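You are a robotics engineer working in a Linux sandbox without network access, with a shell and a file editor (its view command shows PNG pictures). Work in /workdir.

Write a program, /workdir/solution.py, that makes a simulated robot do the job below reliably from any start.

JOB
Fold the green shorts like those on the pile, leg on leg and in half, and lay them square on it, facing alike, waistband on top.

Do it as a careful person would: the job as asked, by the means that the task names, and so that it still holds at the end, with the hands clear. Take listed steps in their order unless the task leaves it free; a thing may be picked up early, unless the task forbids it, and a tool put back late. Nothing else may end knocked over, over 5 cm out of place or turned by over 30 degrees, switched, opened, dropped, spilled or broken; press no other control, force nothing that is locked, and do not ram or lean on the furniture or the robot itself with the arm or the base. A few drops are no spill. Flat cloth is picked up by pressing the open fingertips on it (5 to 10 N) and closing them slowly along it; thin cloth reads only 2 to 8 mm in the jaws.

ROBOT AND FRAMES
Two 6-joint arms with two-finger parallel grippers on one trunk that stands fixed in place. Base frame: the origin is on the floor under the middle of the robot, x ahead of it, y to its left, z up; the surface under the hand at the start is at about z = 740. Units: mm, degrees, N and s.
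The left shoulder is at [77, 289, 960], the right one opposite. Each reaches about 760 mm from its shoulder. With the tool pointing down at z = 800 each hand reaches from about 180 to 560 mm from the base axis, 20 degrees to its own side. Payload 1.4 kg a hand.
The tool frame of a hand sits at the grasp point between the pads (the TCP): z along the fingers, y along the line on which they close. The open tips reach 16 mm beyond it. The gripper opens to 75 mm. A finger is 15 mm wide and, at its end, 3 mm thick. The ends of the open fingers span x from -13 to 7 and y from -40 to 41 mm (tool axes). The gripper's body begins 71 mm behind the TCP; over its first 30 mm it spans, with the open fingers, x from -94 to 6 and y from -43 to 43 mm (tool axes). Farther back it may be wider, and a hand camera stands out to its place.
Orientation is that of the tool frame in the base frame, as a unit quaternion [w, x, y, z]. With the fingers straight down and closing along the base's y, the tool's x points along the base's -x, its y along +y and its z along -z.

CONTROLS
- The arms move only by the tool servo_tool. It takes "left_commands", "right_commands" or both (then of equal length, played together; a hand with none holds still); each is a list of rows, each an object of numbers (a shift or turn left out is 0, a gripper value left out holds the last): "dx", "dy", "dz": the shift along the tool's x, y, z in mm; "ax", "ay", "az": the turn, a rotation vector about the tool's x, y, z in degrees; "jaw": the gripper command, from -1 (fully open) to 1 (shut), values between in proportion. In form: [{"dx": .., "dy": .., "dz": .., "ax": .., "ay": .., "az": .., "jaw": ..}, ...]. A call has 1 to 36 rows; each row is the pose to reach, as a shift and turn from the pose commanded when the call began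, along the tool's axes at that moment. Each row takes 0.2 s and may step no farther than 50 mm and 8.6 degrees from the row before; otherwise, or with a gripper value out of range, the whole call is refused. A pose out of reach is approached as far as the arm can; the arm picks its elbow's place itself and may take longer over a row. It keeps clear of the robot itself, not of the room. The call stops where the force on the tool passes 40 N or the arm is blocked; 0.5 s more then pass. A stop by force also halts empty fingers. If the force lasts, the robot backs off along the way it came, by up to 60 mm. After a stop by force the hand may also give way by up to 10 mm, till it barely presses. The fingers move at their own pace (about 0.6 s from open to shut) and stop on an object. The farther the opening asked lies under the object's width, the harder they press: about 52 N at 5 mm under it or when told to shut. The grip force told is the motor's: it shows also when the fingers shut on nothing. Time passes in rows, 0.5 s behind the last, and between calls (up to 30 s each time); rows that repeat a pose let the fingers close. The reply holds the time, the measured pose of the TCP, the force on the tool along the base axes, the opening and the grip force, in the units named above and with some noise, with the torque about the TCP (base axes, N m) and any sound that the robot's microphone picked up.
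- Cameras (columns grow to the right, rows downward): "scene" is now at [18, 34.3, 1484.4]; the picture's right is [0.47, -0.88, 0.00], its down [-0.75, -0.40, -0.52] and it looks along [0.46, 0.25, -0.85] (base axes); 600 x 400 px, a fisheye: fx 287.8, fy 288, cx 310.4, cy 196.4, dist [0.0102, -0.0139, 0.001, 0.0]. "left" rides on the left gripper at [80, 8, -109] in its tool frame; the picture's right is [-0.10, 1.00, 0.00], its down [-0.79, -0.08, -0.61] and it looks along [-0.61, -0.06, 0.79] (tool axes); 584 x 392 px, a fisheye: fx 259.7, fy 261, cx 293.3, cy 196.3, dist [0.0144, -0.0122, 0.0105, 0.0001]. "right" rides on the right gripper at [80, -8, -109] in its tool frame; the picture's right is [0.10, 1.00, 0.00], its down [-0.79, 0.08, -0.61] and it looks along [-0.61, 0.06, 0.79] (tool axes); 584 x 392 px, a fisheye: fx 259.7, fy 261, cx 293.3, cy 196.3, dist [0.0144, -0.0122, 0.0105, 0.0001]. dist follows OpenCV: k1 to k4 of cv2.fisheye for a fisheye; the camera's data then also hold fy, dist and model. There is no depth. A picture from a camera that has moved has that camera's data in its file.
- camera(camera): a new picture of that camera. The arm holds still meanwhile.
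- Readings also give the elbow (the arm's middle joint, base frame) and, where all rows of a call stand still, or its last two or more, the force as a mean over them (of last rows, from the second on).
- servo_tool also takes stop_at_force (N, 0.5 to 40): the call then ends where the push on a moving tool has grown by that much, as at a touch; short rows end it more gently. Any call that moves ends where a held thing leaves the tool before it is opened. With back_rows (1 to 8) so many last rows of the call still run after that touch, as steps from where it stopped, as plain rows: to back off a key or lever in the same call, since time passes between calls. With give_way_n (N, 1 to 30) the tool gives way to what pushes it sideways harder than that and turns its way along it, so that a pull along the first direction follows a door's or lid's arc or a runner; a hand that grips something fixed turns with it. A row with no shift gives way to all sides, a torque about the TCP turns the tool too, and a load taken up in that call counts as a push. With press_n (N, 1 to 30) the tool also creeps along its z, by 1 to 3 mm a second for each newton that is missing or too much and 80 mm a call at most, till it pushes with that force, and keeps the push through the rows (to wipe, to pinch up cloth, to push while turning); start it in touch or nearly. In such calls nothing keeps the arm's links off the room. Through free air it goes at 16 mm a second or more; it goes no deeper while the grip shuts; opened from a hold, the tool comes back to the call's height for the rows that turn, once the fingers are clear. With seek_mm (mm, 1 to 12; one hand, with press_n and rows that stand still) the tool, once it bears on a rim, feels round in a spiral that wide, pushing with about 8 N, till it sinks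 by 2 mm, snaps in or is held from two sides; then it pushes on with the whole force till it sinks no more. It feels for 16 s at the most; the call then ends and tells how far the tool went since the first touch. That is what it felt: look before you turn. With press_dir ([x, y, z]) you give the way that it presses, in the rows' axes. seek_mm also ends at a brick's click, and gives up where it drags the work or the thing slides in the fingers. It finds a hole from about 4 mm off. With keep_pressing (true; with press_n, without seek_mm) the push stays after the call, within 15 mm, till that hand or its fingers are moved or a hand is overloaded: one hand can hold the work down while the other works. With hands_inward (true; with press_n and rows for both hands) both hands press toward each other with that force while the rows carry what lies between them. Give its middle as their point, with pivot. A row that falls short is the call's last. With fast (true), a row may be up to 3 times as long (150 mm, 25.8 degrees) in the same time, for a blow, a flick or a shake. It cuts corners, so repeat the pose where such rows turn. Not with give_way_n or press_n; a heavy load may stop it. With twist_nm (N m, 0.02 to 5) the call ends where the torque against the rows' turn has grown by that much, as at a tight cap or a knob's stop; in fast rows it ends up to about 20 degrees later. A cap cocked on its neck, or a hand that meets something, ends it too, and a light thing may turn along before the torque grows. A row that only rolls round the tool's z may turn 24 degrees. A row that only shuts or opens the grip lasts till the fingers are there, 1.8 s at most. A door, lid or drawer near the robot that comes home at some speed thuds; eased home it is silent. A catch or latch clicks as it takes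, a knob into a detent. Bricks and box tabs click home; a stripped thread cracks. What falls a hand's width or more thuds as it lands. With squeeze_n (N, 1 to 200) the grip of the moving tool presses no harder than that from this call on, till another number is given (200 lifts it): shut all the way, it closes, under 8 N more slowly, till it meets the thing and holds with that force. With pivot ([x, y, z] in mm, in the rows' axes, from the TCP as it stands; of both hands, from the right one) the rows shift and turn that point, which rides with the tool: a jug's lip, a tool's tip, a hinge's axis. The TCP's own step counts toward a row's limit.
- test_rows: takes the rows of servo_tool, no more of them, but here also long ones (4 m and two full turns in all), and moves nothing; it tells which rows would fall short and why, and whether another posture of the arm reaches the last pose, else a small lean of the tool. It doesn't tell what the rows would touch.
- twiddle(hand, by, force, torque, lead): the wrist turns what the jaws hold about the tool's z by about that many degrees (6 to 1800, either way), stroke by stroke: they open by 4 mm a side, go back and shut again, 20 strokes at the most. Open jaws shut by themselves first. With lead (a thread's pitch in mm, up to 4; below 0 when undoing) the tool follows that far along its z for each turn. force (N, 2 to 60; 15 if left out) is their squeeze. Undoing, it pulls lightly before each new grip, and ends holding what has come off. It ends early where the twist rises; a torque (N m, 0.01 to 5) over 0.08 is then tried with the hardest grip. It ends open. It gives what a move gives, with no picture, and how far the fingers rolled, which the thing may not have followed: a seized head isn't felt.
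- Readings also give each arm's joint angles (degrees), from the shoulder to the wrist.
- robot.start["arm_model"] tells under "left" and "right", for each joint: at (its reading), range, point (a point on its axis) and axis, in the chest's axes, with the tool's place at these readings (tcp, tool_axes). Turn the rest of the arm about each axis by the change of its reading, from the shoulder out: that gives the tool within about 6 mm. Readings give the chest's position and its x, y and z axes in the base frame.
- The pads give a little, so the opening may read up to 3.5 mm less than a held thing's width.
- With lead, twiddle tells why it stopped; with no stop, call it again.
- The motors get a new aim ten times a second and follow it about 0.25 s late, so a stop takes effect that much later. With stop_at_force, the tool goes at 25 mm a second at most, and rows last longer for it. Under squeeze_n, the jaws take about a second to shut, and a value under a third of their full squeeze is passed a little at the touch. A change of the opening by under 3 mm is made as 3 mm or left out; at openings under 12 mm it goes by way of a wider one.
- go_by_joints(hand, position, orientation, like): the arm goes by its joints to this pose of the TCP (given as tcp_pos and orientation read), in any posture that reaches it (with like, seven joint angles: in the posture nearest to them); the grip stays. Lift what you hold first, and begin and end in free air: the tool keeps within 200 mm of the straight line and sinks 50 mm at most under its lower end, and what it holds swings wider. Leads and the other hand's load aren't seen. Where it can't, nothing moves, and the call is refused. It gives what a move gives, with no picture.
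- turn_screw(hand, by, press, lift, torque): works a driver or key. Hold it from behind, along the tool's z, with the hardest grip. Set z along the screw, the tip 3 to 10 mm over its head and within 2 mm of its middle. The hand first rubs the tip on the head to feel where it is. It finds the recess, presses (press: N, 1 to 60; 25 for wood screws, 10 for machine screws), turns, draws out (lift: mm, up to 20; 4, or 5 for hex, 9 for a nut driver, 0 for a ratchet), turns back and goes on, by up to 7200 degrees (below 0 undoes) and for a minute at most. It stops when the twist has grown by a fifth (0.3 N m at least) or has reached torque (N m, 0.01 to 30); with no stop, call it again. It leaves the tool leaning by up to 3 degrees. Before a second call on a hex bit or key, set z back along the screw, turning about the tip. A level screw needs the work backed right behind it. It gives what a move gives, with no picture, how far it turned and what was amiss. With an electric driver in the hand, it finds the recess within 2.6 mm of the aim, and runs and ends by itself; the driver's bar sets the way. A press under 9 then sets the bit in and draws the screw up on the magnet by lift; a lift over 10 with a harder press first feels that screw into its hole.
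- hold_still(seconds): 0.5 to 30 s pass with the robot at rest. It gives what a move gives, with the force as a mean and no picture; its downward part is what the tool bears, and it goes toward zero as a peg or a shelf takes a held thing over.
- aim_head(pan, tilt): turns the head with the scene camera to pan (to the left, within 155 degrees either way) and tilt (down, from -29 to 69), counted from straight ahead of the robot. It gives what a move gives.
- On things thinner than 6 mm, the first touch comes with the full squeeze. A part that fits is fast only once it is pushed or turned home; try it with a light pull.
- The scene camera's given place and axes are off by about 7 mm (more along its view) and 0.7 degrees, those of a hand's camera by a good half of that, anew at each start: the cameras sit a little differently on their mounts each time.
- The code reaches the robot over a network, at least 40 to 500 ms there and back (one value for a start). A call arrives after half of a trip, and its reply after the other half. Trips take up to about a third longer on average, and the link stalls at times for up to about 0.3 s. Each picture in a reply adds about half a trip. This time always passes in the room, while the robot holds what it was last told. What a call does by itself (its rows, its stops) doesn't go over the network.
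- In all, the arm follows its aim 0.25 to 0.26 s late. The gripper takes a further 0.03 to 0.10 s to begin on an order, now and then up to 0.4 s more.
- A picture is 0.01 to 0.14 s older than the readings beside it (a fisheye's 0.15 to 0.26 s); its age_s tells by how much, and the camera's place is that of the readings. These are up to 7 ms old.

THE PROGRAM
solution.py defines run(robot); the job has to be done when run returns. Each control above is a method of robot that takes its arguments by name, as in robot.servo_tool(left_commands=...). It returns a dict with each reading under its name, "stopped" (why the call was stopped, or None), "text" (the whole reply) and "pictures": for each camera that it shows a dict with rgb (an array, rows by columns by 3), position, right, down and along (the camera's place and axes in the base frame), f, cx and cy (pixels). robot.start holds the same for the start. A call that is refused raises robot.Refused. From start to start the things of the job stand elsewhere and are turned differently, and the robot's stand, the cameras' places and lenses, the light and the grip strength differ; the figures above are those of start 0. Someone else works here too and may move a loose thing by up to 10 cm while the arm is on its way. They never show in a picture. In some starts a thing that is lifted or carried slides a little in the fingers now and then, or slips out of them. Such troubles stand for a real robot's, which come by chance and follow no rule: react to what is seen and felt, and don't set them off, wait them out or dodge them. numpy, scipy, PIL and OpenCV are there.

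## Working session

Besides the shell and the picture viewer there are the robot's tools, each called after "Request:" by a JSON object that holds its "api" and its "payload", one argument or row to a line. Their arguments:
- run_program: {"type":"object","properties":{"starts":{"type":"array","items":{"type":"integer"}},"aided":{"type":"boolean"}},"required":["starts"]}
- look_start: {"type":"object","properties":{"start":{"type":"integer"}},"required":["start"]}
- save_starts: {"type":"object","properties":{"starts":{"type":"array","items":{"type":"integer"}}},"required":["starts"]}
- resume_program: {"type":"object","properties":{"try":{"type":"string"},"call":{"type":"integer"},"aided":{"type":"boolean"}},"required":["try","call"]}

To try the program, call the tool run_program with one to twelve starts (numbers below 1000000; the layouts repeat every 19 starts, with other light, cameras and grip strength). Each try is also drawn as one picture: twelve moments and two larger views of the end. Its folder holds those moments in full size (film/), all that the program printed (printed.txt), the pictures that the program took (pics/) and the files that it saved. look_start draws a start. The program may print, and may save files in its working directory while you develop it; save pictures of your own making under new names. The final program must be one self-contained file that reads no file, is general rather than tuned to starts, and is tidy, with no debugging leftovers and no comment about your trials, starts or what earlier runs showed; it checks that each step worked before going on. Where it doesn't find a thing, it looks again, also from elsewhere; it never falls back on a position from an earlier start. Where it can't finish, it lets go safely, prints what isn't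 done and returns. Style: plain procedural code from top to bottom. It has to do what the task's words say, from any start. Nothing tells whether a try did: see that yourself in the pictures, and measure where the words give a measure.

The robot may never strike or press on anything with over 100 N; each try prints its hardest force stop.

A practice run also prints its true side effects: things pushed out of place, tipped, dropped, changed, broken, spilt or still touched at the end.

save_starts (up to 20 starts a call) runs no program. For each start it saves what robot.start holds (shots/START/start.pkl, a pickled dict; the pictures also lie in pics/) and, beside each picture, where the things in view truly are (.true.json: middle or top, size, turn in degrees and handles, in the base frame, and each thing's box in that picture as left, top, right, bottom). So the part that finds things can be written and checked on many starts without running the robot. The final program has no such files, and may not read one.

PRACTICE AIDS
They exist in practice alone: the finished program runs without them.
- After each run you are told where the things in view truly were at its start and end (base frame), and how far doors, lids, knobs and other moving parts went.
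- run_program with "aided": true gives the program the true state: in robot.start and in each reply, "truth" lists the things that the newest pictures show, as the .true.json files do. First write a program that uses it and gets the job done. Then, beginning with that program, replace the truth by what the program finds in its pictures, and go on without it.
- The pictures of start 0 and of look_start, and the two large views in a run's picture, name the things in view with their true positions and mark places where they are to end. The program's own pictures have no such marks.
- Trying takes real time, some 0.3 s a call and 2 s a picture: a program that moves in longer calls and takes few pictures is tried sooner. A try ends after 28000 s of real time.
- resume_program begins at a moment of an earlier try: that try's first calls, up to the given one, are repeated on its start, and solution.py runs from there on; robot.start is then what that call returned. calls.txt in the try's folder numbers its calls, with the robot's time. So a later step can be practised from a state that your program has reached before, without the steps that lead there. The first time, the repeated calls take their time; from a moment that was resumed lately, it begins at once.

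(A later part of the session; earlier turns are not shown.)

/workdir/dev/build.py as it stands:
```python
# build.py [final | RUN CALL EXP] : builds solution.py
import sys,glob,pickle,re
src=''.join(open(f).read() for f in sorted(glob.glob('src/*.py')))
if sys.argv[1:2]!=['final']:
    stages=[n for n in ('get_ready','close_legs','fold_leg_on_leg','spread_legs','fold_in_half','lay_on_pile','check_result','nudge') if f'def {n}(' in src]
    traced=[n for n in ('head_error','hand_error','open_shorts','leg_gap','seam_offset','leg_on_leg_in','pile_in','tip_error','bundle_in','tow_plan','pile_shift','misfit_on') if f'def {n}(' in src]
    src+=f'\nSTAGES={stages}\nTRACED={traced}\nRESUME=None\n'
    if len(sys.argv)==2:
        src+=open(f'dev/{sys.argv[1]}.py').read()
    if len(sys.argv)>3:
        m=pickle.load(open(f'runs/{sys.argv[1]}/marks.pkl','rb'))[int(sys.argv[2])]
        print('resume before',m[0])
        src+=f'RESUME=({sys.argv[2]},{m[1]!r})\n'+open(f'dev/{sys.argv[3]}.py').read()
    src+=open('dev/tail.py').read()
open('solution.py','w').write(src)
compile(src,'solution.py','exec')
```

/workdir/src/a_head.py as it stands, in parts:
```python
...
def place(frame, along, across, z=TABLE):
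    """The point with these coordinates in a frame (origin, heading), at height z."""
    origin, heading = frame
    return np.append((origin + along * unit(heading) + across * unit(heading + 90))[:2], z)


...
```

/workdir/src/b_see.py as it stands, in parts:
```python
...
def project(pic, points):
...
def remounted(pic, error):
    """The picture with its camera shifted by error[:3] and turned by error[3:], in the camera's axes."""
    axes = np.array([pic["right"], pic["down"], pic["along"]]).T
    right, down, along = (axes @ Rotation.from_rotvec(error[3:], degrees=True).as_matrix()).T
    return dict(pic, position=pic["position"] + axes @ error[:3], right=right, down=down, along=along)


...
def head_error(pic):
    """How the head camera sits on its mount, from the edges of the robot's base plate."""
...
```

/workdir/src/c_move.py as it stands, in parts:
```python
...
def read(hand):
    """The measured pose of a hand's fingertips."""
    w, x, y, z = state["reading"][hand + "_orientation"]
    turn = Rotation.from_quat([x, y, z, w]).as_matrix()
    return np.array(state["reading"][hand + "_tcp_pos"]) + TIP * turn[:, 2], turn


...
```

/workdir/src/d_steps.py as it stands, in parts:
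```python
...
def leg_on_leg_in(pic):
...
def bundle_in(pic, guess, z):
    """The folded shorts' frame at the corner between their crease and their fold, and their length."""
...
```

```bash
cd /workdir; cat > dev/plot.py <<'E'
import cv2,numpy as np
def canvas(pic,z,x0,x1,y0,y1,res=1.):
    X,Y=np.meshgrid(np.arange(x1,x0,-res),np.arange(y1,y0,-res),indexing='ij')
    uv=project(pic,np.stack([X,Y,0*X+z],-1)).astype(np.float32)
    im=cv2.remap(pic['rgb'],uv[...,0],uv[...,1],cv2.INTER_CUBIC)[...,::-1].copy()
    px=lambda q:(int(round((y1-q[1])/res)),int(round((x1-q[0])/res)))
    return im,px
def rect(im,px,frame,a0,a1,c0,c1,col):
    cv2.polylines(im,[np.array([px(place(frame,a,c)) for a,c in((a0,c0),(a0,c1),(a1,c1),(a1,c0))])],True,col,1,cv2.LINE_AA)
def sheet(ims,n,out='dev/a.png'):
    h=max(i.shape[0] for i in ims); w=max(i.shape[1] for i in ims)
    ims=[cv2.copyMakeBorder(i,0,h-i.shape[0],0,w-i.shape[1],0) for i in ims]
    while len(ims)%n: ims.append(0*ims[0])
    cv2.imwrite(out,np.vstack([np.hstack(ims[i:i+n]) for i in range(0,len(ims),n)]))
E
cat > dev/p4.py <<'E'
import pickle,glob,time
exec(''.join(open(f).read() for f in sorted(glob.glob('src/*.py')))); exec(open('dev/plot.py').read())
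def get(run,k):
    r=pickle.load(open(f'runs/{run}_start0/log.pkl','rb'))[k]; state['reading']=r.get('reading'); return list(r['pictures'].values())[0],r
he=head_error(get('013','closed_scene')[0]); ims=[]
for run in ('024','029'):
    pic,r=get(run,'d_scene'); pic=remounted(pic,he); f=leg_on_leg_in(pic)
    im,px=canvas(pic,753,150,720,-100,370,.8)
    for q in f['outline']: cv2.circle(im,px(q),1,(0,0,255),-1)
    rect(im,px,f['frame'],0,-f['length'],0,-f['width'],(255,0,0)); ims.append(im)
pic,r=get('033','s_scene'); pic=remounted(pic,he); im,px=canvas(pic,748,150,720,-250,220,.8); b=bundle_in(pic,18,748); rect(im,px,b[0],0,b[1],0,-310,(255,0,0)); ims.append(im)
sheet(ims,3)
E
python3 dev/p4.py
```

```text
(no output)
```

View /workdir/dev/a.png

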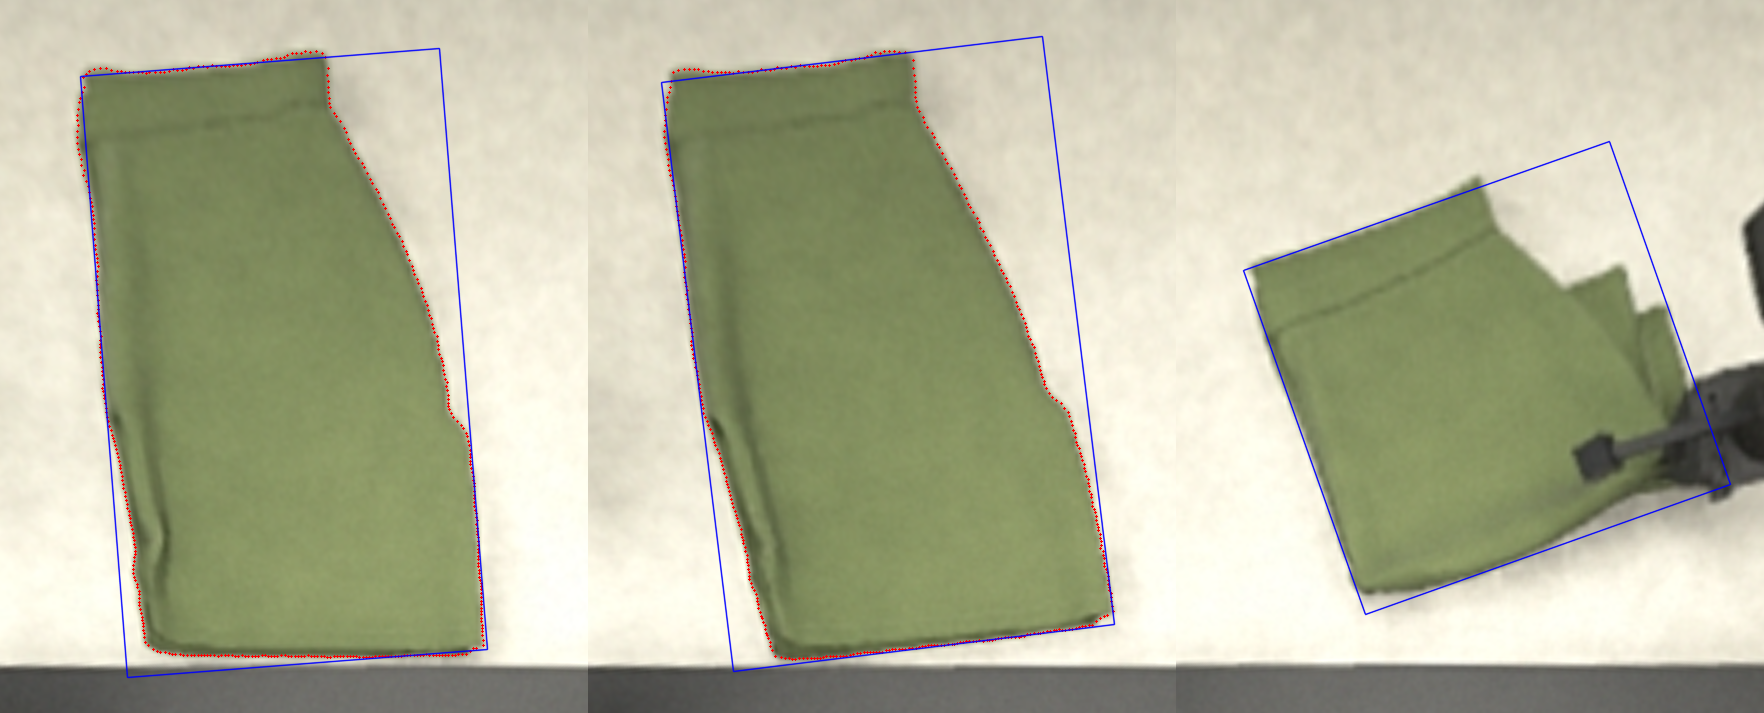

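```bash
cd /workdir; python3 dev/build.py
```

```text
(no output)
```

Request:
{"api": "run_program", "payload": {
  "starts": [0,1,8,13],
  "aided": true
}}

```text
start 0: the program ran to its end; ended at 49 s after 30 calls; force stops 0; side effects: none; picture: runs/034_start0/film.png
truly, at the start (base frame, mm): green shorts middle [463.0, 15.0, 743.0], its own corners (two of the hem, then the upper outer ends) [[242.0, 344.0, 746.0], [209.0, -289.0, 746.0], [694.0, -196.0, 747.0], [714.0, 197.0, 751.0]], the middle of its top edge [705.0, 2.0, 742.0], 100% lying open; folded beige shorts middle [399.0, -588.0, 764.0], turned -78.0 degrees; folded blue shorts middle [394.0, -583.0, 748.0], turned -81.0 degrees
truly, at the end (base frame, mm): green shorts middle [463.0, 15.0, 743.0], its own corners (two of the hem, then the upper outer ends) [[242.0, 344.0, 746.0], [209.0, -289.0, 746.0], [694.0, -196.0, 747.0], [714.0, 197.0, 751.0]], the middle of its top edge [705.0, 2.0, 742.0], 100% lying open; folded beige shorts middle [399.0, -588.0, 764.0], turned -78.0 degrees; folded blue shorts middle [394.0, -583.0, 748.0], turned -81.0 degrees
1, 'hem': [275.1, 26.3, 740.0], 'waist': [651.9, 6.1, 740.0]}
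  16 go_by t=23.6 [3s] L [309 196 836] [0 0 0] F=[ 2 -1  0] M=0.05 w=74.9 g=0  
  17 go_by t=25.9 [3s] R [ 285 -131  836] [ 0 -7  0] F=[ 0 -1  1] M=0.05 w=74.9 g=0  
  18 servo t=28.5 [3s] L [307 196 834] [0 0 0] F=[1 0 0] M=0.01 w=0.0 g=40 | R [ 284 -132  835] [ 0 -7  0] F=[0 0 1] M=0.01 w=0.0 g=40  TEXT left joints allow a turn about the tool's z of: [140.0, -100.0] right joints allow a turn about the tool's z of: [90.0, -160.0]
  19 look#6 scene
      leg_gap [-25.8, 1.4]
      open_shorts {'frame': [[707.8, 43.1, 746.0], -5.0], 'length': 484.6, 'width': 631.4, 'gap': 1.4, 'hem': [274.6, 55.2, 740.0], 'waist': [653.0, 47.9, 740.0]}
  20 servo t=30.4 [2s] L [307 196 834] [0 0 0] F=[0 0 0] M=0.00 w=74.9 g=0 | R [ 283 -132  835] [ 0 -7  0] F=[ 0 -1  0] M=0.02 w=74.9 g=0  TEXT left joints allow a turn about the tool's z of: [140.0, -100.0] right joints allow a turn about the tool's z of: [90.0, -160.0]
  21 go_by t=32.5 [3s] L [ 90 591 992] [75 -1  0] F=[ 0 -1 -1] M=-0.01 w=74.9 g=0  
  22 go_by t=34.8 [3s] R [  93 -591  992] [-75  -1   1] F=[ 0  0 -1] M=0.01 w=74.9 g=0  
  23 look#7 scene
      leg_gap [-7.8, 58.1]
      open_shorts {'frame': [[706.8, 2.0, 746.0], -4.3], 'length': 484.3, 'width': 630.9, 'gap': 58.1, 'hem': [275.1, 26.3, 740.0], 'waist': [652.0, 6.1, 740.0]}
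  24 go_by t=37.4 [3s] L [308 196 835] [ 0  0 -1] F=[-2 -1  0] M=-0.04 w=74.9 g=0  
  25 go_by t=39.7 [3s] R [ 285 -131  836] [ 0 -7  0] F=[ 0 -1  2] M=0.03 w=74.9 g=0  
  26 servo t=42.5 [3s] L [307 196 834] [0 0 0] F=[0 0 0] M=0.01 w=0.0 g=40 | R [ 283 -132  834] [ 0 -7  0] F=[0 0 0] M=0.03 w=0.0 g=40  TEXT left joints allow a turn about the tool's z of: [140.0, -100.0] right joints allow a turn about the tool's z of: [90.0, -160.0]
  27 look#8 scene
      leg_gap [-25.1, 1.4]
      open_shorts {'frame': [[707.4, 42.6, 746.0], -5.0], 'length': 484.2, 'width': 631.4, 'gap': 1.4, 'hem': [274.6, 55.1, 740.0], 'waist': [652.6, 47.4, 740.0]}
  28 servo t=44.3 [2s] L [307 196 834] [0 0 0] F=[0 0 2] M=0.02 w=74.9 g=0 | R [ 283 -132  834] [ 0 -7  0] F=[ 1 -1  1] M=0.01 w=74.9 g=0  TEXT left joints allow a turn about the tool's z of: [140.0, -100.0] right joints allow a turn about the tool's z of: [90.0, -160.0]
  29 go_by t=46.5 [3s] L [ 90 591 993] [75 -1  0] F=[ 0  0 -2] M=-0.04 w=74.9 g=0  
  30 go_by t=48.8 [3s] R [  93 -591  993] [-75  -1   1] F=[ 0  1 -2] M=-0.03 w=74.9 g=0  
Not done: the legs could not be laid side by side

start 1: the program ran to its end; ended at 39 s after 30 calls; force stops 0; side effects: none; picture: runs/034_start1/film.png
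truly, at the start (base frame, mm): green shorts middle [528.0, -65.0, 743.0], its own corners (two of the hem, then the upper outer ends) [[272.0, 237.0, 746.0], [309.0, -396.0, 747.0], [781.0, -249.0, 747.0], [757.0, 143.0, 751.0]], the middle of its top edge [770.0, -51.0, 742.0], 100% lying open; folded beige shorts middle [385.0, -619.0, 764.0], turned -82.0 degrees; folded blue shorts middle [379.0, -616.0, 748.0], turned -84.0 degrees
truly, at the end (base frame, mm): green shorts middle [528.0, -65.0, 743.0], its own corners (two of the hem, then the upper outer ends) [[272.0, 237.0, 746.0], [309.0, -396.0, 747.0], [781.0, -249.0, 747.0], [757.0, 143.0, 751.0]], the middle of its top edge [770.0, -51.0, 742.0], 100% lying open; folded beige shorts middle [385.0, -619.0, 764.0], turned -82.0 degrees; folded blue shorts middle [379.0, -616.0, 748.0], turned -84.0 degrees
m': [340.1, -74.9, 740.0], 'waist': [711.3, -53.2, 740.0]}
  16 go_by t=19.3 [3s] L [351  92 837] [ 0 -4  0] F=[1 0 0] M=-0.03 w=75.0 g=0  
  17 go_by t=21.2 [3s] R [ 370 -236  838] [0 1 0] F=[2 0 2] M=0.02 w=75.0 g=0  
  18 servo t=22.4 [1s] L [350  92 837] [ 0 -4  0] F=[0 0 0] M=-0.02 w=0.0 g=34 | R [ 369 -236  836] [0 1 0] F=[0 0 0] M=-0.02 w=0.0 g=39  TEXT left joints allow a turn about the tool's z of: [150.0, -90.0] right joints allow a turn about the tool's z of: [110.0, -130.0]
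  19 look#6 scene
      leg_gap [43.0, 29.7]
      open_shorts {'frame': [[691.0, -24.7, 746.0], 22.0], 'length': 458.8, 'width': 636.9, 'gap': 29.7, 'hem': [297.7, -137.4, 740.0], 'waist': [640.0, -45.3, 740.0]}
  20 servo t=23.9 [1s] L [350  92 836] [ 0 -4  0] F=[0 0 1] M=0.01 w=75.0 g=0 | R [ 369 -236  836] [0 1 0] F=[0 0 0] M=0.02 w=74.2 g=0  TEXT left joints allow a turn about the tool's z of: [150.0, -90.0] right joints allow a turn about the tool's z of: [110.0, -130.0]
  21 go_by t=26.0 [3s] L [ 92 591 994] [75 -1  0] F=[ 1 -1 -1] M=-0.01 w=75.0 g=0  
  22 go_by t=27.9 [2s] R [  91 -591  993] [-75  -1   0] F=[ 0 -2  0] M=-0.01 w=74.2 g=0  
  23 look#7 scene
      leg_gap [-1.0, 57.8]
      open_shorts {'frame': [[766.0, -50.1, 746.0], 3.2], 'length': 478.5, 'width': 628.7, 'gap': 57.8, 'hem': [340.2, -74.8, 740.0], 'waist': [711.1, -53.1, 740.0]}
  24 go_by t=30.2 [3s] L [352  91 838] [ 0 -4  0] F=[-1  0  1] M=-0.03 w=75.0 g=0  
  25 go_by t=32.1 [3s] R [ 371 -236  838] [0 1 0] F=[0 0 1] M=-0.02 w=74.2 g=0  
  26 servo t=33.4 [1s] L [351  91 837] [ 0 -4  0] F=[0 1 1] M=-0.02 w=0.0 g=37 | R [ 370 -236  836] [0 1 0] F=[ 0 -1  1] M=-0.00 w=0.0 g=39  TEXT left joints allow a turn about the tool's z of: [150.0, -90.0] right joints allow a turn about the tool's z of: [110.0, -130.0]
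  27 look#8 scene
      leg_gap [44.4, 28.8]
      open_shorts {'frame': [[694.2, -26.8, 746.0], 21.3], 'length': 459.4, 'width': 635.4, 'gap': 28.8, 'hem': [298.5, -133.1, 740.0], 'waist': [643.0, -46.8, 740.0]}
  28 servo t=35.0 [2s] L [351  90 836] [ 0 -4  0] F=[1 0 0] M=-0.06 w=75.0 g=0 | R [ 370 -236  836] [0 1 0] F=[1 0 0] M=-0.02 w=74.8 g=0  TEXT left joints allow a turn about the tool's z of: [150.0, -90.0] right joints allow a turn about the tool's z of: [110.0, -130.0]
  29 go_by t=37.2 [3s] L [ 93 591 994] [75 -1  0] F=[0 1 0] M=0.03 w=75.0 g=0  
  30 go_by t=39.0 [2s] R [  90 -590  994] [-75  -1   0] F=[ 0  1 -1] M=0.01 w=74.8 g=0  
Not done: the legs could not be laid side by side

start 8: the program ran to its end; ended at 49 s after 30 calls; force stops 0; side effects: none; picture: runs/034_start8/film.png
truly, at the start (base frame, mm): green shorts middle [532.0, 133.0, 743.0], its own corners (two of the hem, then the upper outer ends) [[308.0, 460.0, 746.0], [281.0, -173.0, 746.0], [765.0, -75.0, 747.0], [781.0, 317.0, 751.0]], the middle of its top edge [774.0, 123.0, 742.0], 100% lying open
truly, at the end (base frame, mm): green shorts middle [532.0, 133.0, 743.0], its own corners (two of the hem, then the upper outer ends) [[308.0, 460.0, 746.0], [281.0, -173.0, 746.0], [765.0, -75.0, 747.0], [781.0, 317.0, 751.0]], the middle of its top edge [774.0, 123.0, 742.0], 100% lying open; folded beige shorts middle [448.0, -529.0, 764.0], turned -81.0 degrees; folded blue shorts middle [442.0, -526.0, 748.0], turned -83.0 degrees
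4.1, 141.0, 740.0], 'waist': [722.8, 124.6, 740.0]}
  16 go_by t=23.8 [3s] L [375 308 837] [0 1 0] F=[-2  0  1] M=-0.01 w=75.2 g=0  
  17 go_by t=26.2 [3s] R [352 -19 837] [ 0 -5  0] F=[-2 -1 -1] M=-0.05 w=75.2 g=0  
  18 servo t=29.1 [3s] L [373 307 836] [0 1 0] F=[0 0 0] M=0.05 w=0.0 g=31 | R [352 -19 837] [ 0 -5  0] F=[-1  0  1] M=-0.03 w=0.0 g=31  TEXT left joints allow a turn about the tool's z of: [120.0, -120.0] right joints allow a turn about the tool's z of: [80.0, -160.0]
  19 look#6 scene
      leg_gap [-39.6, 30.2]
      open_shorts {'frame': [[701.3, 97.7, 746.0], -21.7], 'length': 466.6, 'width': 642.7, 'gap': 30.2, 'hem': [301.5, 214.5, 740.0], 'waist': [650.2, 118.1, 740.0]}
  20 servo t=31.0 [2s] L [373 308 836] [0 1 0] F=[0 0 1] M=-0.01 w=74.4 g=0 | R [351 -19 837] [ 0 -5  0] F=[-1 -2  0] M=0.01 w=74.4 g=0  TEXT left joints allow a turn about the tool's z of: [120.0, -120.0] right joints allow a turn about the tool's z of: [80.0, -160.0]
  21 go_by t=32.9 [2s] L [ 89 591 993] [75 -1  0] F=[ 0 -2 -2] M=-0.03 w=74.4 g=0  
  22 go_by t=35.3 [3s] R [  92 -594  997] [-75   0   0] F=[ 0 -1  2] M=-0.01 w=74.4 g=0  
  23 look#7 scene
      leg_gap [-7.6, 58.0]
      open_shorts {'frame': [[777.3, 122.4, 746.0], -3.4], 'length': 486.2, 'width': 630.7, 'gap': 58.0, 'hem': [343.4, 140.9, 740.0], 'waist': [722.4, 125.7, 740.0]}
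  24 go_by t=37.7 [3s] L [376 311 838] [0 1 0] F=[-1  0  1] M=-0.05 w=74.4 g=0  
  25 go_by t=40.1 [3s] R [354 -16 835] [ 0 -4  0] F=[-1 -1  0] M=-0.01 w=74.4 g=0  
  26 servo t=42.8 [3s] L [372 311 835] [0 0 0] F=[-1  0  1] M=0.02 w=0.0 g=41 | R [352 -16 834] [ 0 -5  0] F=[-1  0  0] M=-0.01 w=0.0 g=41  TEXT left joints allow a turn about the tool's z of: [120.0, -120.0] right joints allow a turn about the tool's z of: [80.0, -160.0]
  27 look#8 scene
      leg_gap [-36.8, 33.3]
      open_shorts {'frame': [[697.2, 94.2, 746.0], -22.8], 'length': 468.1, 'width': 645.8, 'gap': 33.3, 'hem': [299.3, 221.3, 740.0], 'waist': [646.5, 115.5, 740.0]}
  28 servo t=44.7 [2s] L [372 311 835] [0 0 0] F=[-2  1  1] M=0.02 w=75.2 g=0 | R [352 -16 834] [ 0 -5  0] F=[ 0 -1  1] M=0.01 w=75.2 g=0  TEXT left joints allow a turn about the tool's z of: [120.0, -120.0] right joints allow a turn about the tool's z of: [80.0, -160.0]
  29 go_by t=46.6 [2s] L [ 89 592 993] [75 -1  0] F=[1 2 0] M=-0.02 w=75.2 g=0  
  30 go_by t=49.0 [3s] R [  92 -593  997] [-75   0   0] F=[ 0  0 -1] M=-0.01 w=75.2 g=0  
Not done: the legs could not be laid side by side

start 13: the program ran to its end; ended at 46 s after 30 calls; force stops 0; side effects: none; picture: runs/034_start13/film.png
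truly, at the start (base frame, mm): green shorts middle [456.0, 137.0, 743.0], its own corners (two of the hem, then the upper outer ends) [[204.0, 443.0, 746.0], [233.0, -190.0, 746.0], [706.0, -50.0, 747.0], [688.0, 342.0, 751.0]], the middle of its top edge [698.0, 148.0, 742.0], 100% lying open
truly, at the end (base frame, mm): green shorts middle [456.0, 137.0, 743.0], its own corners (two of the hem, then the upper outer ends) [[204.0, 443.0, 746.0], [233.0, -190.0, 746.0], [706.0, -50.0, 747.0], [688.0, 342.0, 751.0]], the middle of its top edge [698.0, 148.0, 742.0], 100% lying open; folded beige shorts middle [364.0, -491.0, 764.0], turned -112.0 degrees; folded blue shorts middle [370.0, -477.0, 748.0], turned -115.0 degrees
58.1, 'hem': [267.8, 128.1, 740.0], 'waist': [642.8, 146.6, 740.0]}
  16 go_by t=21.2 [2s] L [279 299 831] [-3 -3  0] F=[ 0  0 -1] M=0.04 w=74.9 g=0  
  17 go_by t=23.5 [3s] R [292 -26 838] [0 0 1] F=[0 0 1] M=0.01 w=74.7 g=0  
  18 servo t=26.5 [3s] L [279 299 831] [-3 -3  0] F=[0 1 0] M=-0.01 w=0.0 g=16 | R [292 -28 836] [0 0 1] F=[0 0 0] M=-0.01 w=0.0 g=20  TEXT left joints allow a turn about the tool's z of: [120.0, -130.0] right joints allow a turn about the tool's z of: [70.0, -170.0]
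  19 look#6 scene
      leg_gap [-27.6, 1.2]
      open_shorts {'frame': [[692.6, 191.4, 746.0], 0.8], 'length': 481.4, 'width': 631.9, 'gap': 1.2, 'hem': [263.7, 157.5, 740.0], 'waist': [637.6, 190.6, 740.0]}
  20 servo t=28.2 [1s] L [279 299 831] [-3 -3  0] F=[ 1  2 -1] M=0.03 w=75.0 g=0 | R [292 -28 835] [0 0 1] F=[-1  0  1] M=-0.03 w=74.7 g=0  TEXT left joints allow a turn about the tool's z of: [120.0, -130.0] right joints allow a turn about the tool's z of: [70.0, -170.0]
  21 go_by t=29.9 [3s] L [ 90 591 998] [75  1  0] F=[ 0 -2 -2] M=0.03 w=75.0 g=0  
  22 go_by t=32.2 [3s] R [  89 -591  994] [-75  -1   0] F=[ 0  1 -1] M=-0.00 w=74.7 g=0  
  23 look#7 scene
      leg_gap [-6.3, 58.1]
      open_shorts {'frame': [[697.8, 148.4, 746.0], 1.9], 'length': 482.5, 'width': 629.8, 'gap': 58.1, 'hem': [267.8, 128.0, 740.0], 'waist': [642.9, 146.6, 740.0]}
  24 go_by t=34.2 [3s] L [279 298 831] [-3 -3 -1] F=[1 1 0] M=-0.00 w=75.0 g=0  
  25 go_by t=36.6 [3s] R [294 -29 837] [0 1 0] F=[-1 -1  1] M=-0.00 w=74.7 g=0  
  26 servo t=39.6 [3s] L [279 298 831] [-3 -3  0] F=[0 0 0] M=0.06 w=0.0 g=12 | R [293 -29 836] [0 0 0] F=[ 0 -1  1] M=0.07 w=0.0 g=19  TEXT left joints allow a turn about the tool's z of: [120.0, -130.0] right joints allow a turn about the tool's z of: [70.0, -170.0]
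  27 look#8 scene
      leg_gap [-31.5, 1.2]
      open_shorts {'frame': [[694.4, 190.1, 746.0], 0.1], 'length': 484.3, 'width': 637.1, 'gap': 1.2, 'hem': [262.2, 157.5, 740.0], 'waist': [639.4, 189.9, 740.0]}
  28 servo t=41.3 [2s] L [279 298 831] [-3 -3  0] F=[1 0 0] M=-0.00 w=75.0 g=0 | R [292 -28 835] [0 0 0] F=[ 0 -1  0] M=0.01 w=75.0 g=0  TEXT left joints allow a turn about the tool's z of: [120.0, -130.0] right joints allow a turn about the tool's z of: [70.0, -170.0]
  29 go_by t=43.1 [2s] L [  89  590 1000] [75  0  1] F=[ 0 -2 -1] M=-0.02 w=75.0 g=0  
  30 go_by t=45.5 [3s] R [  90 -592  995] [-75   0  -1] F=[ 0 -1  0] M=0.04 w=75.0 g=0  
Not done: the legs could not be laid side by side
```

```bash
cd /workdir && cat src/a_head.py src/b_see.py
```

```text
"""Folds the green shorts leg on leg and in half, and lays them square on the pile.

Lengths are in mm and angles in degrees, in the base frame. A garment's own frame has
"along" toward its waistband and "across" to the left of that.
"""
import cv2
import numpy as np
from scipy.ndimage import gaussian_filter1d, map_coordinates
from scipy.optimize import least_squares
from scipy.spatial import cKDTree
from scipy.spatial.transform import Rotation

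HANDS = ("left", "right")
UP = np.array([0., 0., 1.])
DOWN = np.diag([-1., 1., -1.])
TABLE = 740.
PIECE = 16.                                     # thickness of a folded garment
TIP = 16.                                       # from the grasp point to the fingertips
PLATE = {"front": 154., "back": -70., "side": 401., "top": 900.}   # the robot's own base plate
FOOT = {"left": np.array([60., 300., 960.]), "right": np.array([60., -300., 960.])}
JOINT_RANGE = np.array([[-140, 165], [-80, 112], [36, 168], [-82, 82], [20, 160], [-112, 112]], float)
JOINT_STIFFNESS = np.array([80, 80, 80, 10, 10, 10]) * 1000.       # N mm per radian
HEM_GRIP, WAIST_GRIP = 52., 55.                 # how far inside the hem and the waist the centre line is pinched
TOW_DIAGONAL, TOW_ARM = -132., 220.             # a towed bundle trails its corner at this angle and distance

state = {}


class Failed(Exception):
    """A step that could not be done."""


def unit(heading):
    return np.array([np.cos(np.radians(heading)), np.sin(np.radians(heading)), 0.])


def heading_of(v):
    return np.degrees(np.arctan2(v[1], v[0]))


def place(frame, along, across, z=TABLE):
    """The point with these coordinates in a frame (origin, heading), at height z."""
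    origin, heading = frame
    return np.append((origin + along * unit(heading) + across * unit(heading + 90))[:2], z)


def own(frame, points):
    """The coordinates (along, across) of points in a frame (origin, heading)."""
    origin, heading = frame
    return (points - origin) @ unit(heading), (points - origin) @ unit(heading + 90)


# ---------------------------------------------------------------- pictures

def project(pic, points):
    d = np.asarray(points, float) - pic["position"]
    x, y = d @ pic["right"], d @ pic["down"]
    r = np.hypot(x, y) + 1e-9
    t = np.arctan2(r, d @ pic["along"])
    t = t * np.polyval([*pic["dist"][::-1], 1], t ** 2)
    return np.stack([pic["cx"] + pic["f"] * t * x / r, pic["cy"] + pic["fy"] * t * y / r], -1)


def rays(pic, pixels):
    a, b = (pixels[..., 0] - pic["cx"]) / pic["f"], (pixels[..., 1] - pic["cy"]) / pic["fy"]
    t = bent = np.hypot(a, b) + 1e-9
    for _ in range(6):
        t = bent / np.polyval([*pic["dist"][::-1], 1], t ** 2)
    local = np.stack([a * np.sin(t) / bent, b * np.sin(t) / bent, np.cos(t)], -1)
    return local @ np.array([pic["right"], pic["down"], pic["along"]])


def on_plane(pic, pixels, z):
    d = rays(pic, pixels)
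    return pic["position"] + d * ((z - pic["position"][2]) / np.minimum(d[..., 2], -1e-3))[..., None]


def remounted(pic, error):
    """The picture with its camera shifted by error[:3] and turned by error[3:], in the camera's axes."""
    axes = np.array([pic["right"], pic["down"], pic["along"]]).T
    right, down, along = (axes @ Rotation.from_rotvec(error[3:], degrees=True).as_matrix()).T
    return dict(pic, position=pic["position"] + axes @ error[:3], right=right, down=down, along=along)


def sample(image, pixels):
    return map_coordinates(np.asarray(image, np.float32), [pixels[..., 1], pixels[..., 0]], order=1, mode="nearest")


def steepest(image, lines):
    """On each line of pixels: where the image rises most, and by how much."""
    rise = gaussian_filter1d(sample(image, lines), 3, axis=1, order=1, mode="nearest")
    return lines[np.arange(len(lines)), rise.argmax(1)], 10 * rise.max(1)


def tints(pic):
    """Greenness, warmth and lightness of each pixel, against the picture's own white."""
    rgb = cv2.GaussianBlur(pic["rgb"].astype(np.float32), (0, 0), 0.8) + 4
    pale = np.where(rgb.max(2) < 250, rgb.min(2), 0)
    r, g, b = np.log(rgb / np.median(rgb[pale >= np.percentile(pale, 92)], axis=0)).transpose(2, 0, 1)
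    return (g - r) + 0.63 * (g - b), (g - b) - 0.63 * (g - r), np.exp((r + g + b) / 3)


def blobs(mask, share):
    """The connected parts of a mask that have at least this share of the largest one's area."""
    mask = cv2.morphologyEx(mask.astype(np.uint8), cv2.MORPH_OPEN, np.ones((3, 3), np.uint8))
    _, labels, stats, _ = cv2.connectedComponentsWithStats(mask)
    areas = np.append(0, stats[1:, cv2.CC_STAT_AREA])
    return (areas >= max(share * areas.max(), 60))[labels]


def green_mask(pic):
    green, _, light = tints(pic)
    mask = (green > 0.16) & (light > 0.2)
    if mask.any():
        mask &= light > 0.5 * np.median(light[mask])
    return blobs(mask, 0.1)


def rim(mask, image, least):
    """The pixels, to a fraction, where the masked thing ends with a rise of the image."""
    contours = cv2.findContours(mask.astype(np.uint8), cv2.RETR_LIST, cv2.CHAIN_APPROX_NONE)[0]
    if not contours:
        return np.zeros((0, 2))
    at = np.vstack(contours)[:, 0]
    outward = -np.stack(np.gradient(cv2.GaussianBlur(mask.astype(np.float32), (0, 0), 1.5))[::-1], -1)[at[:, 1], at[:, 0]]
    outward /= np.linalg.norm(outward, axis=1, keepdims=True) + 1e-9
    pixels, rise = steepest(image, at[:, None] + outward[:, None] * np.arange(-2.5, 4, 0.25)[:, None])
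    return pixels[rise > least * np.percentile(rise, 75)]


def green_rim(pic):
    rgb = pic["rgb"].astype(np.float32)
    return rim(green_mask(pic), rgb[..., 0] + rgb[..., 2], 0.25)


def head_error(pic):
    """How the head camera sits on its mount, from the edges of the robot's base plate."""
    front, back, side, top = PLATE.values()
    edges = [((front, y), (1, 0)) for y in np.linspace(-390, 390, 40)]
    for s in (-1, 1):
        edges += [((back, s * y), (-1, 0)) for y in np.linspace(250, 390, 10)]
        edges += [((x, s * side), (0, s)) for x in (*np.linspace(-60, 10, 8), 122, 128, 134, 140)]
    points, normals = np.array([(*p, top) for p, _ in edges]), np.array([(*n, 0) for _, n in edges])
    error = np.zeros(6)
    for span in (24, 6):
        lines = project(remounted(pic, error), points[:, None] + normals[:, None] * np.arange(-span, span, 0.4)[:, None])
        pixels, _ = steepest(pic["rgb"].mean(2), lines)
        error = least_squares(lambda e: np.append(((on_plane(remounted(pic, e), pixels, top) - points) * normals).sum(1) / 1.5,
                                                  e / [4, 4, 8, 0.45, 0.45, 0.45]), error, loss="soft_l1").x
    return error


def outer_line(values):
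    """Where the outermost dense row of these coordinates lies, and how many of them it holds."""
    grid = np.percentile(values, 98) + np.arange(-16, 3, 0.5)
    weight = np.exp(-0.5 * ((values - grid[:, None]) / 2.5) ** 2).sum(1)
    return grid[weight.argmax()], weight.max()


def waist_corner(points, guess, span):
    """The frame of a folded garment's outline: at the corner between its waistband and its crease."""
    fits = [(outer_line(points @ unit(h)), outer_line(points @ unit(h + 90)), h) for h in guess + np.arange(-span, span, 0.5)]
    (far, _), (left, _), heading = max(fits, key=lambda f: f[0][1] + f[1][1])
    return far * unit(heading) + left * unit(heading + 90), heading


def pile_mask(pic):
    """The pile's top piece: warm-coloured, and lying on the table to the right."""
    green, warm, light = tints(pic)
    x, y, _ = on_plane(pic, np.stack(np.meshgrid(*map(np.arange, green.shape[::-1])), -1), TABLE + 2 * PIECE).transpose(2, 0, 1)
    near = (x > 130) & (x < 720) & (y < -150) & (y > -1000)
    ground = np.median(warm[near & (abs(green) < 0.1) & (warm < 0.2) & (light > 0.5)])
    mask = blobs((warm > ground + 0.13) & (abs(green) < 0.13) & (light > 0.35), 0)
    count, labels = cv2.connectedComponents(mask.astype(np.uint8))
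    return blobs((np.bincount(labels[near], minlength=count) > 0.95 * np.bincount(labels.ravel()))[labels] & mask, 0.1)


def box_of(points, guess, span):
    """The frame at the middle of a folded garment's outline, with its length and width."""
    def straightness(heading):
        return sum(outer_line(points @ unit(heading + side))[1] for side in (0, 90, 180))
    heading = max(guess + np.arange(-span, span, 0.5), key=straightness)
    far, left, near = (outer_line(points @ unit(heading + side))[0] for side in (0, 90, 180))
    right = np.percentile(points @ unit(heading - 90), 99)
    return ((far - near) / 2 * unit(heading) + (left - right) / 2 * unit(heading + 90), heading), far + near, left + right


def leg_gap(points, frame, along):
    """The middle and width of the gap between the legs at this level; no width where none is seen."""
    a, c = own(frame, points)
    c = np.sort(c[(abs(a - along) < 15) & (abs(c) < 70)])
    if len(c) < 6:
        return 0., 0.
    split = (c[1] + c[-2]) / 2
    left, right = np.median(c[c >= split]), np.median(c[c <= split])
    return (left + right) / 2, left - right


def open_shorts(pic):
    """Shorts that lie open: their frame at the middle of the waist, length, width, and the gap between the legs."""
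    points = on_plane(pic, green_rim(pic), TABLE + 6)
    if len(points) < 150:
        return None
    heading = 0.
    for _ in range(2):
        left, right = (points[np.argmax(points @ unit(heading + side))] for side in (40, -40))
        heading = heading_of(left - right) - 90
    frame = (left + right) / 2, heading
    along, across = own(frame, points)
    length = -np.percentile(along[abs(across) < 130], 5)
    middle, gap = leg_gap(points, frame, HEM_GRIP - length)
    if not (350 < length < 650 and 280 < np.linalg.norm(left - right) < 520 and abs(heading) < 35):
        return None
    return {"frame": frame, "length": length, "width": np.ptp(across), "gap": gap,
            "hem": place(frame, HEM_GRIP - length, middle), "waist": place(frame, -WAIST_GRIP, 0)}


def seam_offset(pic, frame):
    """How far to the left of the frame's origin the dark centre seam runs, or None."""
    along, across = np.meshgrid(np.arange(-60., -12.), np.arange(-40, 40.1, 0.5), indexing="ij")
    grey = np.log(cv2.GaussianBlur(pic["rgb"].mean(2), (0, 0), 1.) + 4)
    best = (0., None)
    for slant in np.arange(-0.3, 0.31, 0.03):
        points = frame[0] + along[..., None] * unit(frame[1]) + (across + slant * along)[..., None] * unit(frame[1] + 90)
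        profile = sample(grey, project(pic, points)).mean(0)
        depth = np.minimum(profile[:-12], profile[12:]) - profile[6:-6]
        best = max(best, (depth.max(), across[0, 6 + depth.argmax()]), key=lambda b: b[0])
    return best[1] if best[0] > 0.025 else None


def hand_error(pic, pose):
    """How a hand's camera sits on its mount, from where it sees the tips of the open fingers."""
    tip, turn = pose
    light = tints(pic)[2]
    seen, expected = [], []
    for side in (-39.7, 39.7):
        x, y = np.meshgrid(np.arange(28, -25, -0.5), side + np.arange(-15, 15, 0.25), indexing="ij")
        pixels = project(pic, tip + np.stack([x, y, 0 * x], -1) @ turn.T)
        shade = sample(light, pixels)
        dark = shade < (np.percentile(shade, 3) + np.percentile(shade[:15], 20)) / 2
        row = min(np.argmax(dark.sum(1) >= 8) + 2, len(dark) - 1)
        if row < 5 or not 6 <= dark[row].sum() <= 40:
            return None
        seen.append(pixels[row][dark[row]].mean(0))
        expected.append(tip + turn @ [4.3, side, 0])
    fit = least_squares(lambda e: np.append((project(remounted(pic, e), expected) - seen) / 0.8, e / [3, 3, 5, 0.3, 0.3, 0.3]), np.zeros(6))
    return fit.x if fit.cost < 12 else None


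def tip_error(pic, tip, outline):
    """How far the fingertips truly lie from their reading: fits the hand's view of the cloth to the head's outline of it."""
    sights = rays(pic, green_rim(pic))
    sights = sights[sights[:, 2] < -0.4][::3]
    if len(sights) < 40:
        return None
    joined = np.linalg.norm(np.diff(outline, axis=0), axis=1) < 10
    edge = cKDTree(np.linspace(outline[:-1][joined], outline[1:][joined], 6, endpoint=False).reshape(-1, 3))

    def distances(error):
        turn = Rotation.from_rotvec(error[3:], degrees=True).as_matrix()
        eye, d = tip + error[:3] + turn @ (pic["position"] - tip), sights @ turn.T
        return edge.query(eye + d * ((outline[0, 2] - eye[2]) / d[:, 2])[:, None])[0] * sights[:, 2] ** 2

    error = np.zeros(6)
    for scale in (10, 4, 1.5):
        error = least_squares(lambda e: np.append(np.sqrt(np.log1p((distances(e) / scale) ** 2)) * 0.5, e / [10, 10, 5, 3, 3, 3]),
                              error, x_scale=[3, 3, 3, 1, 1, 1], max_nfev=25).x
    return error if np.median(distances(error)) < 2.5 else None
```

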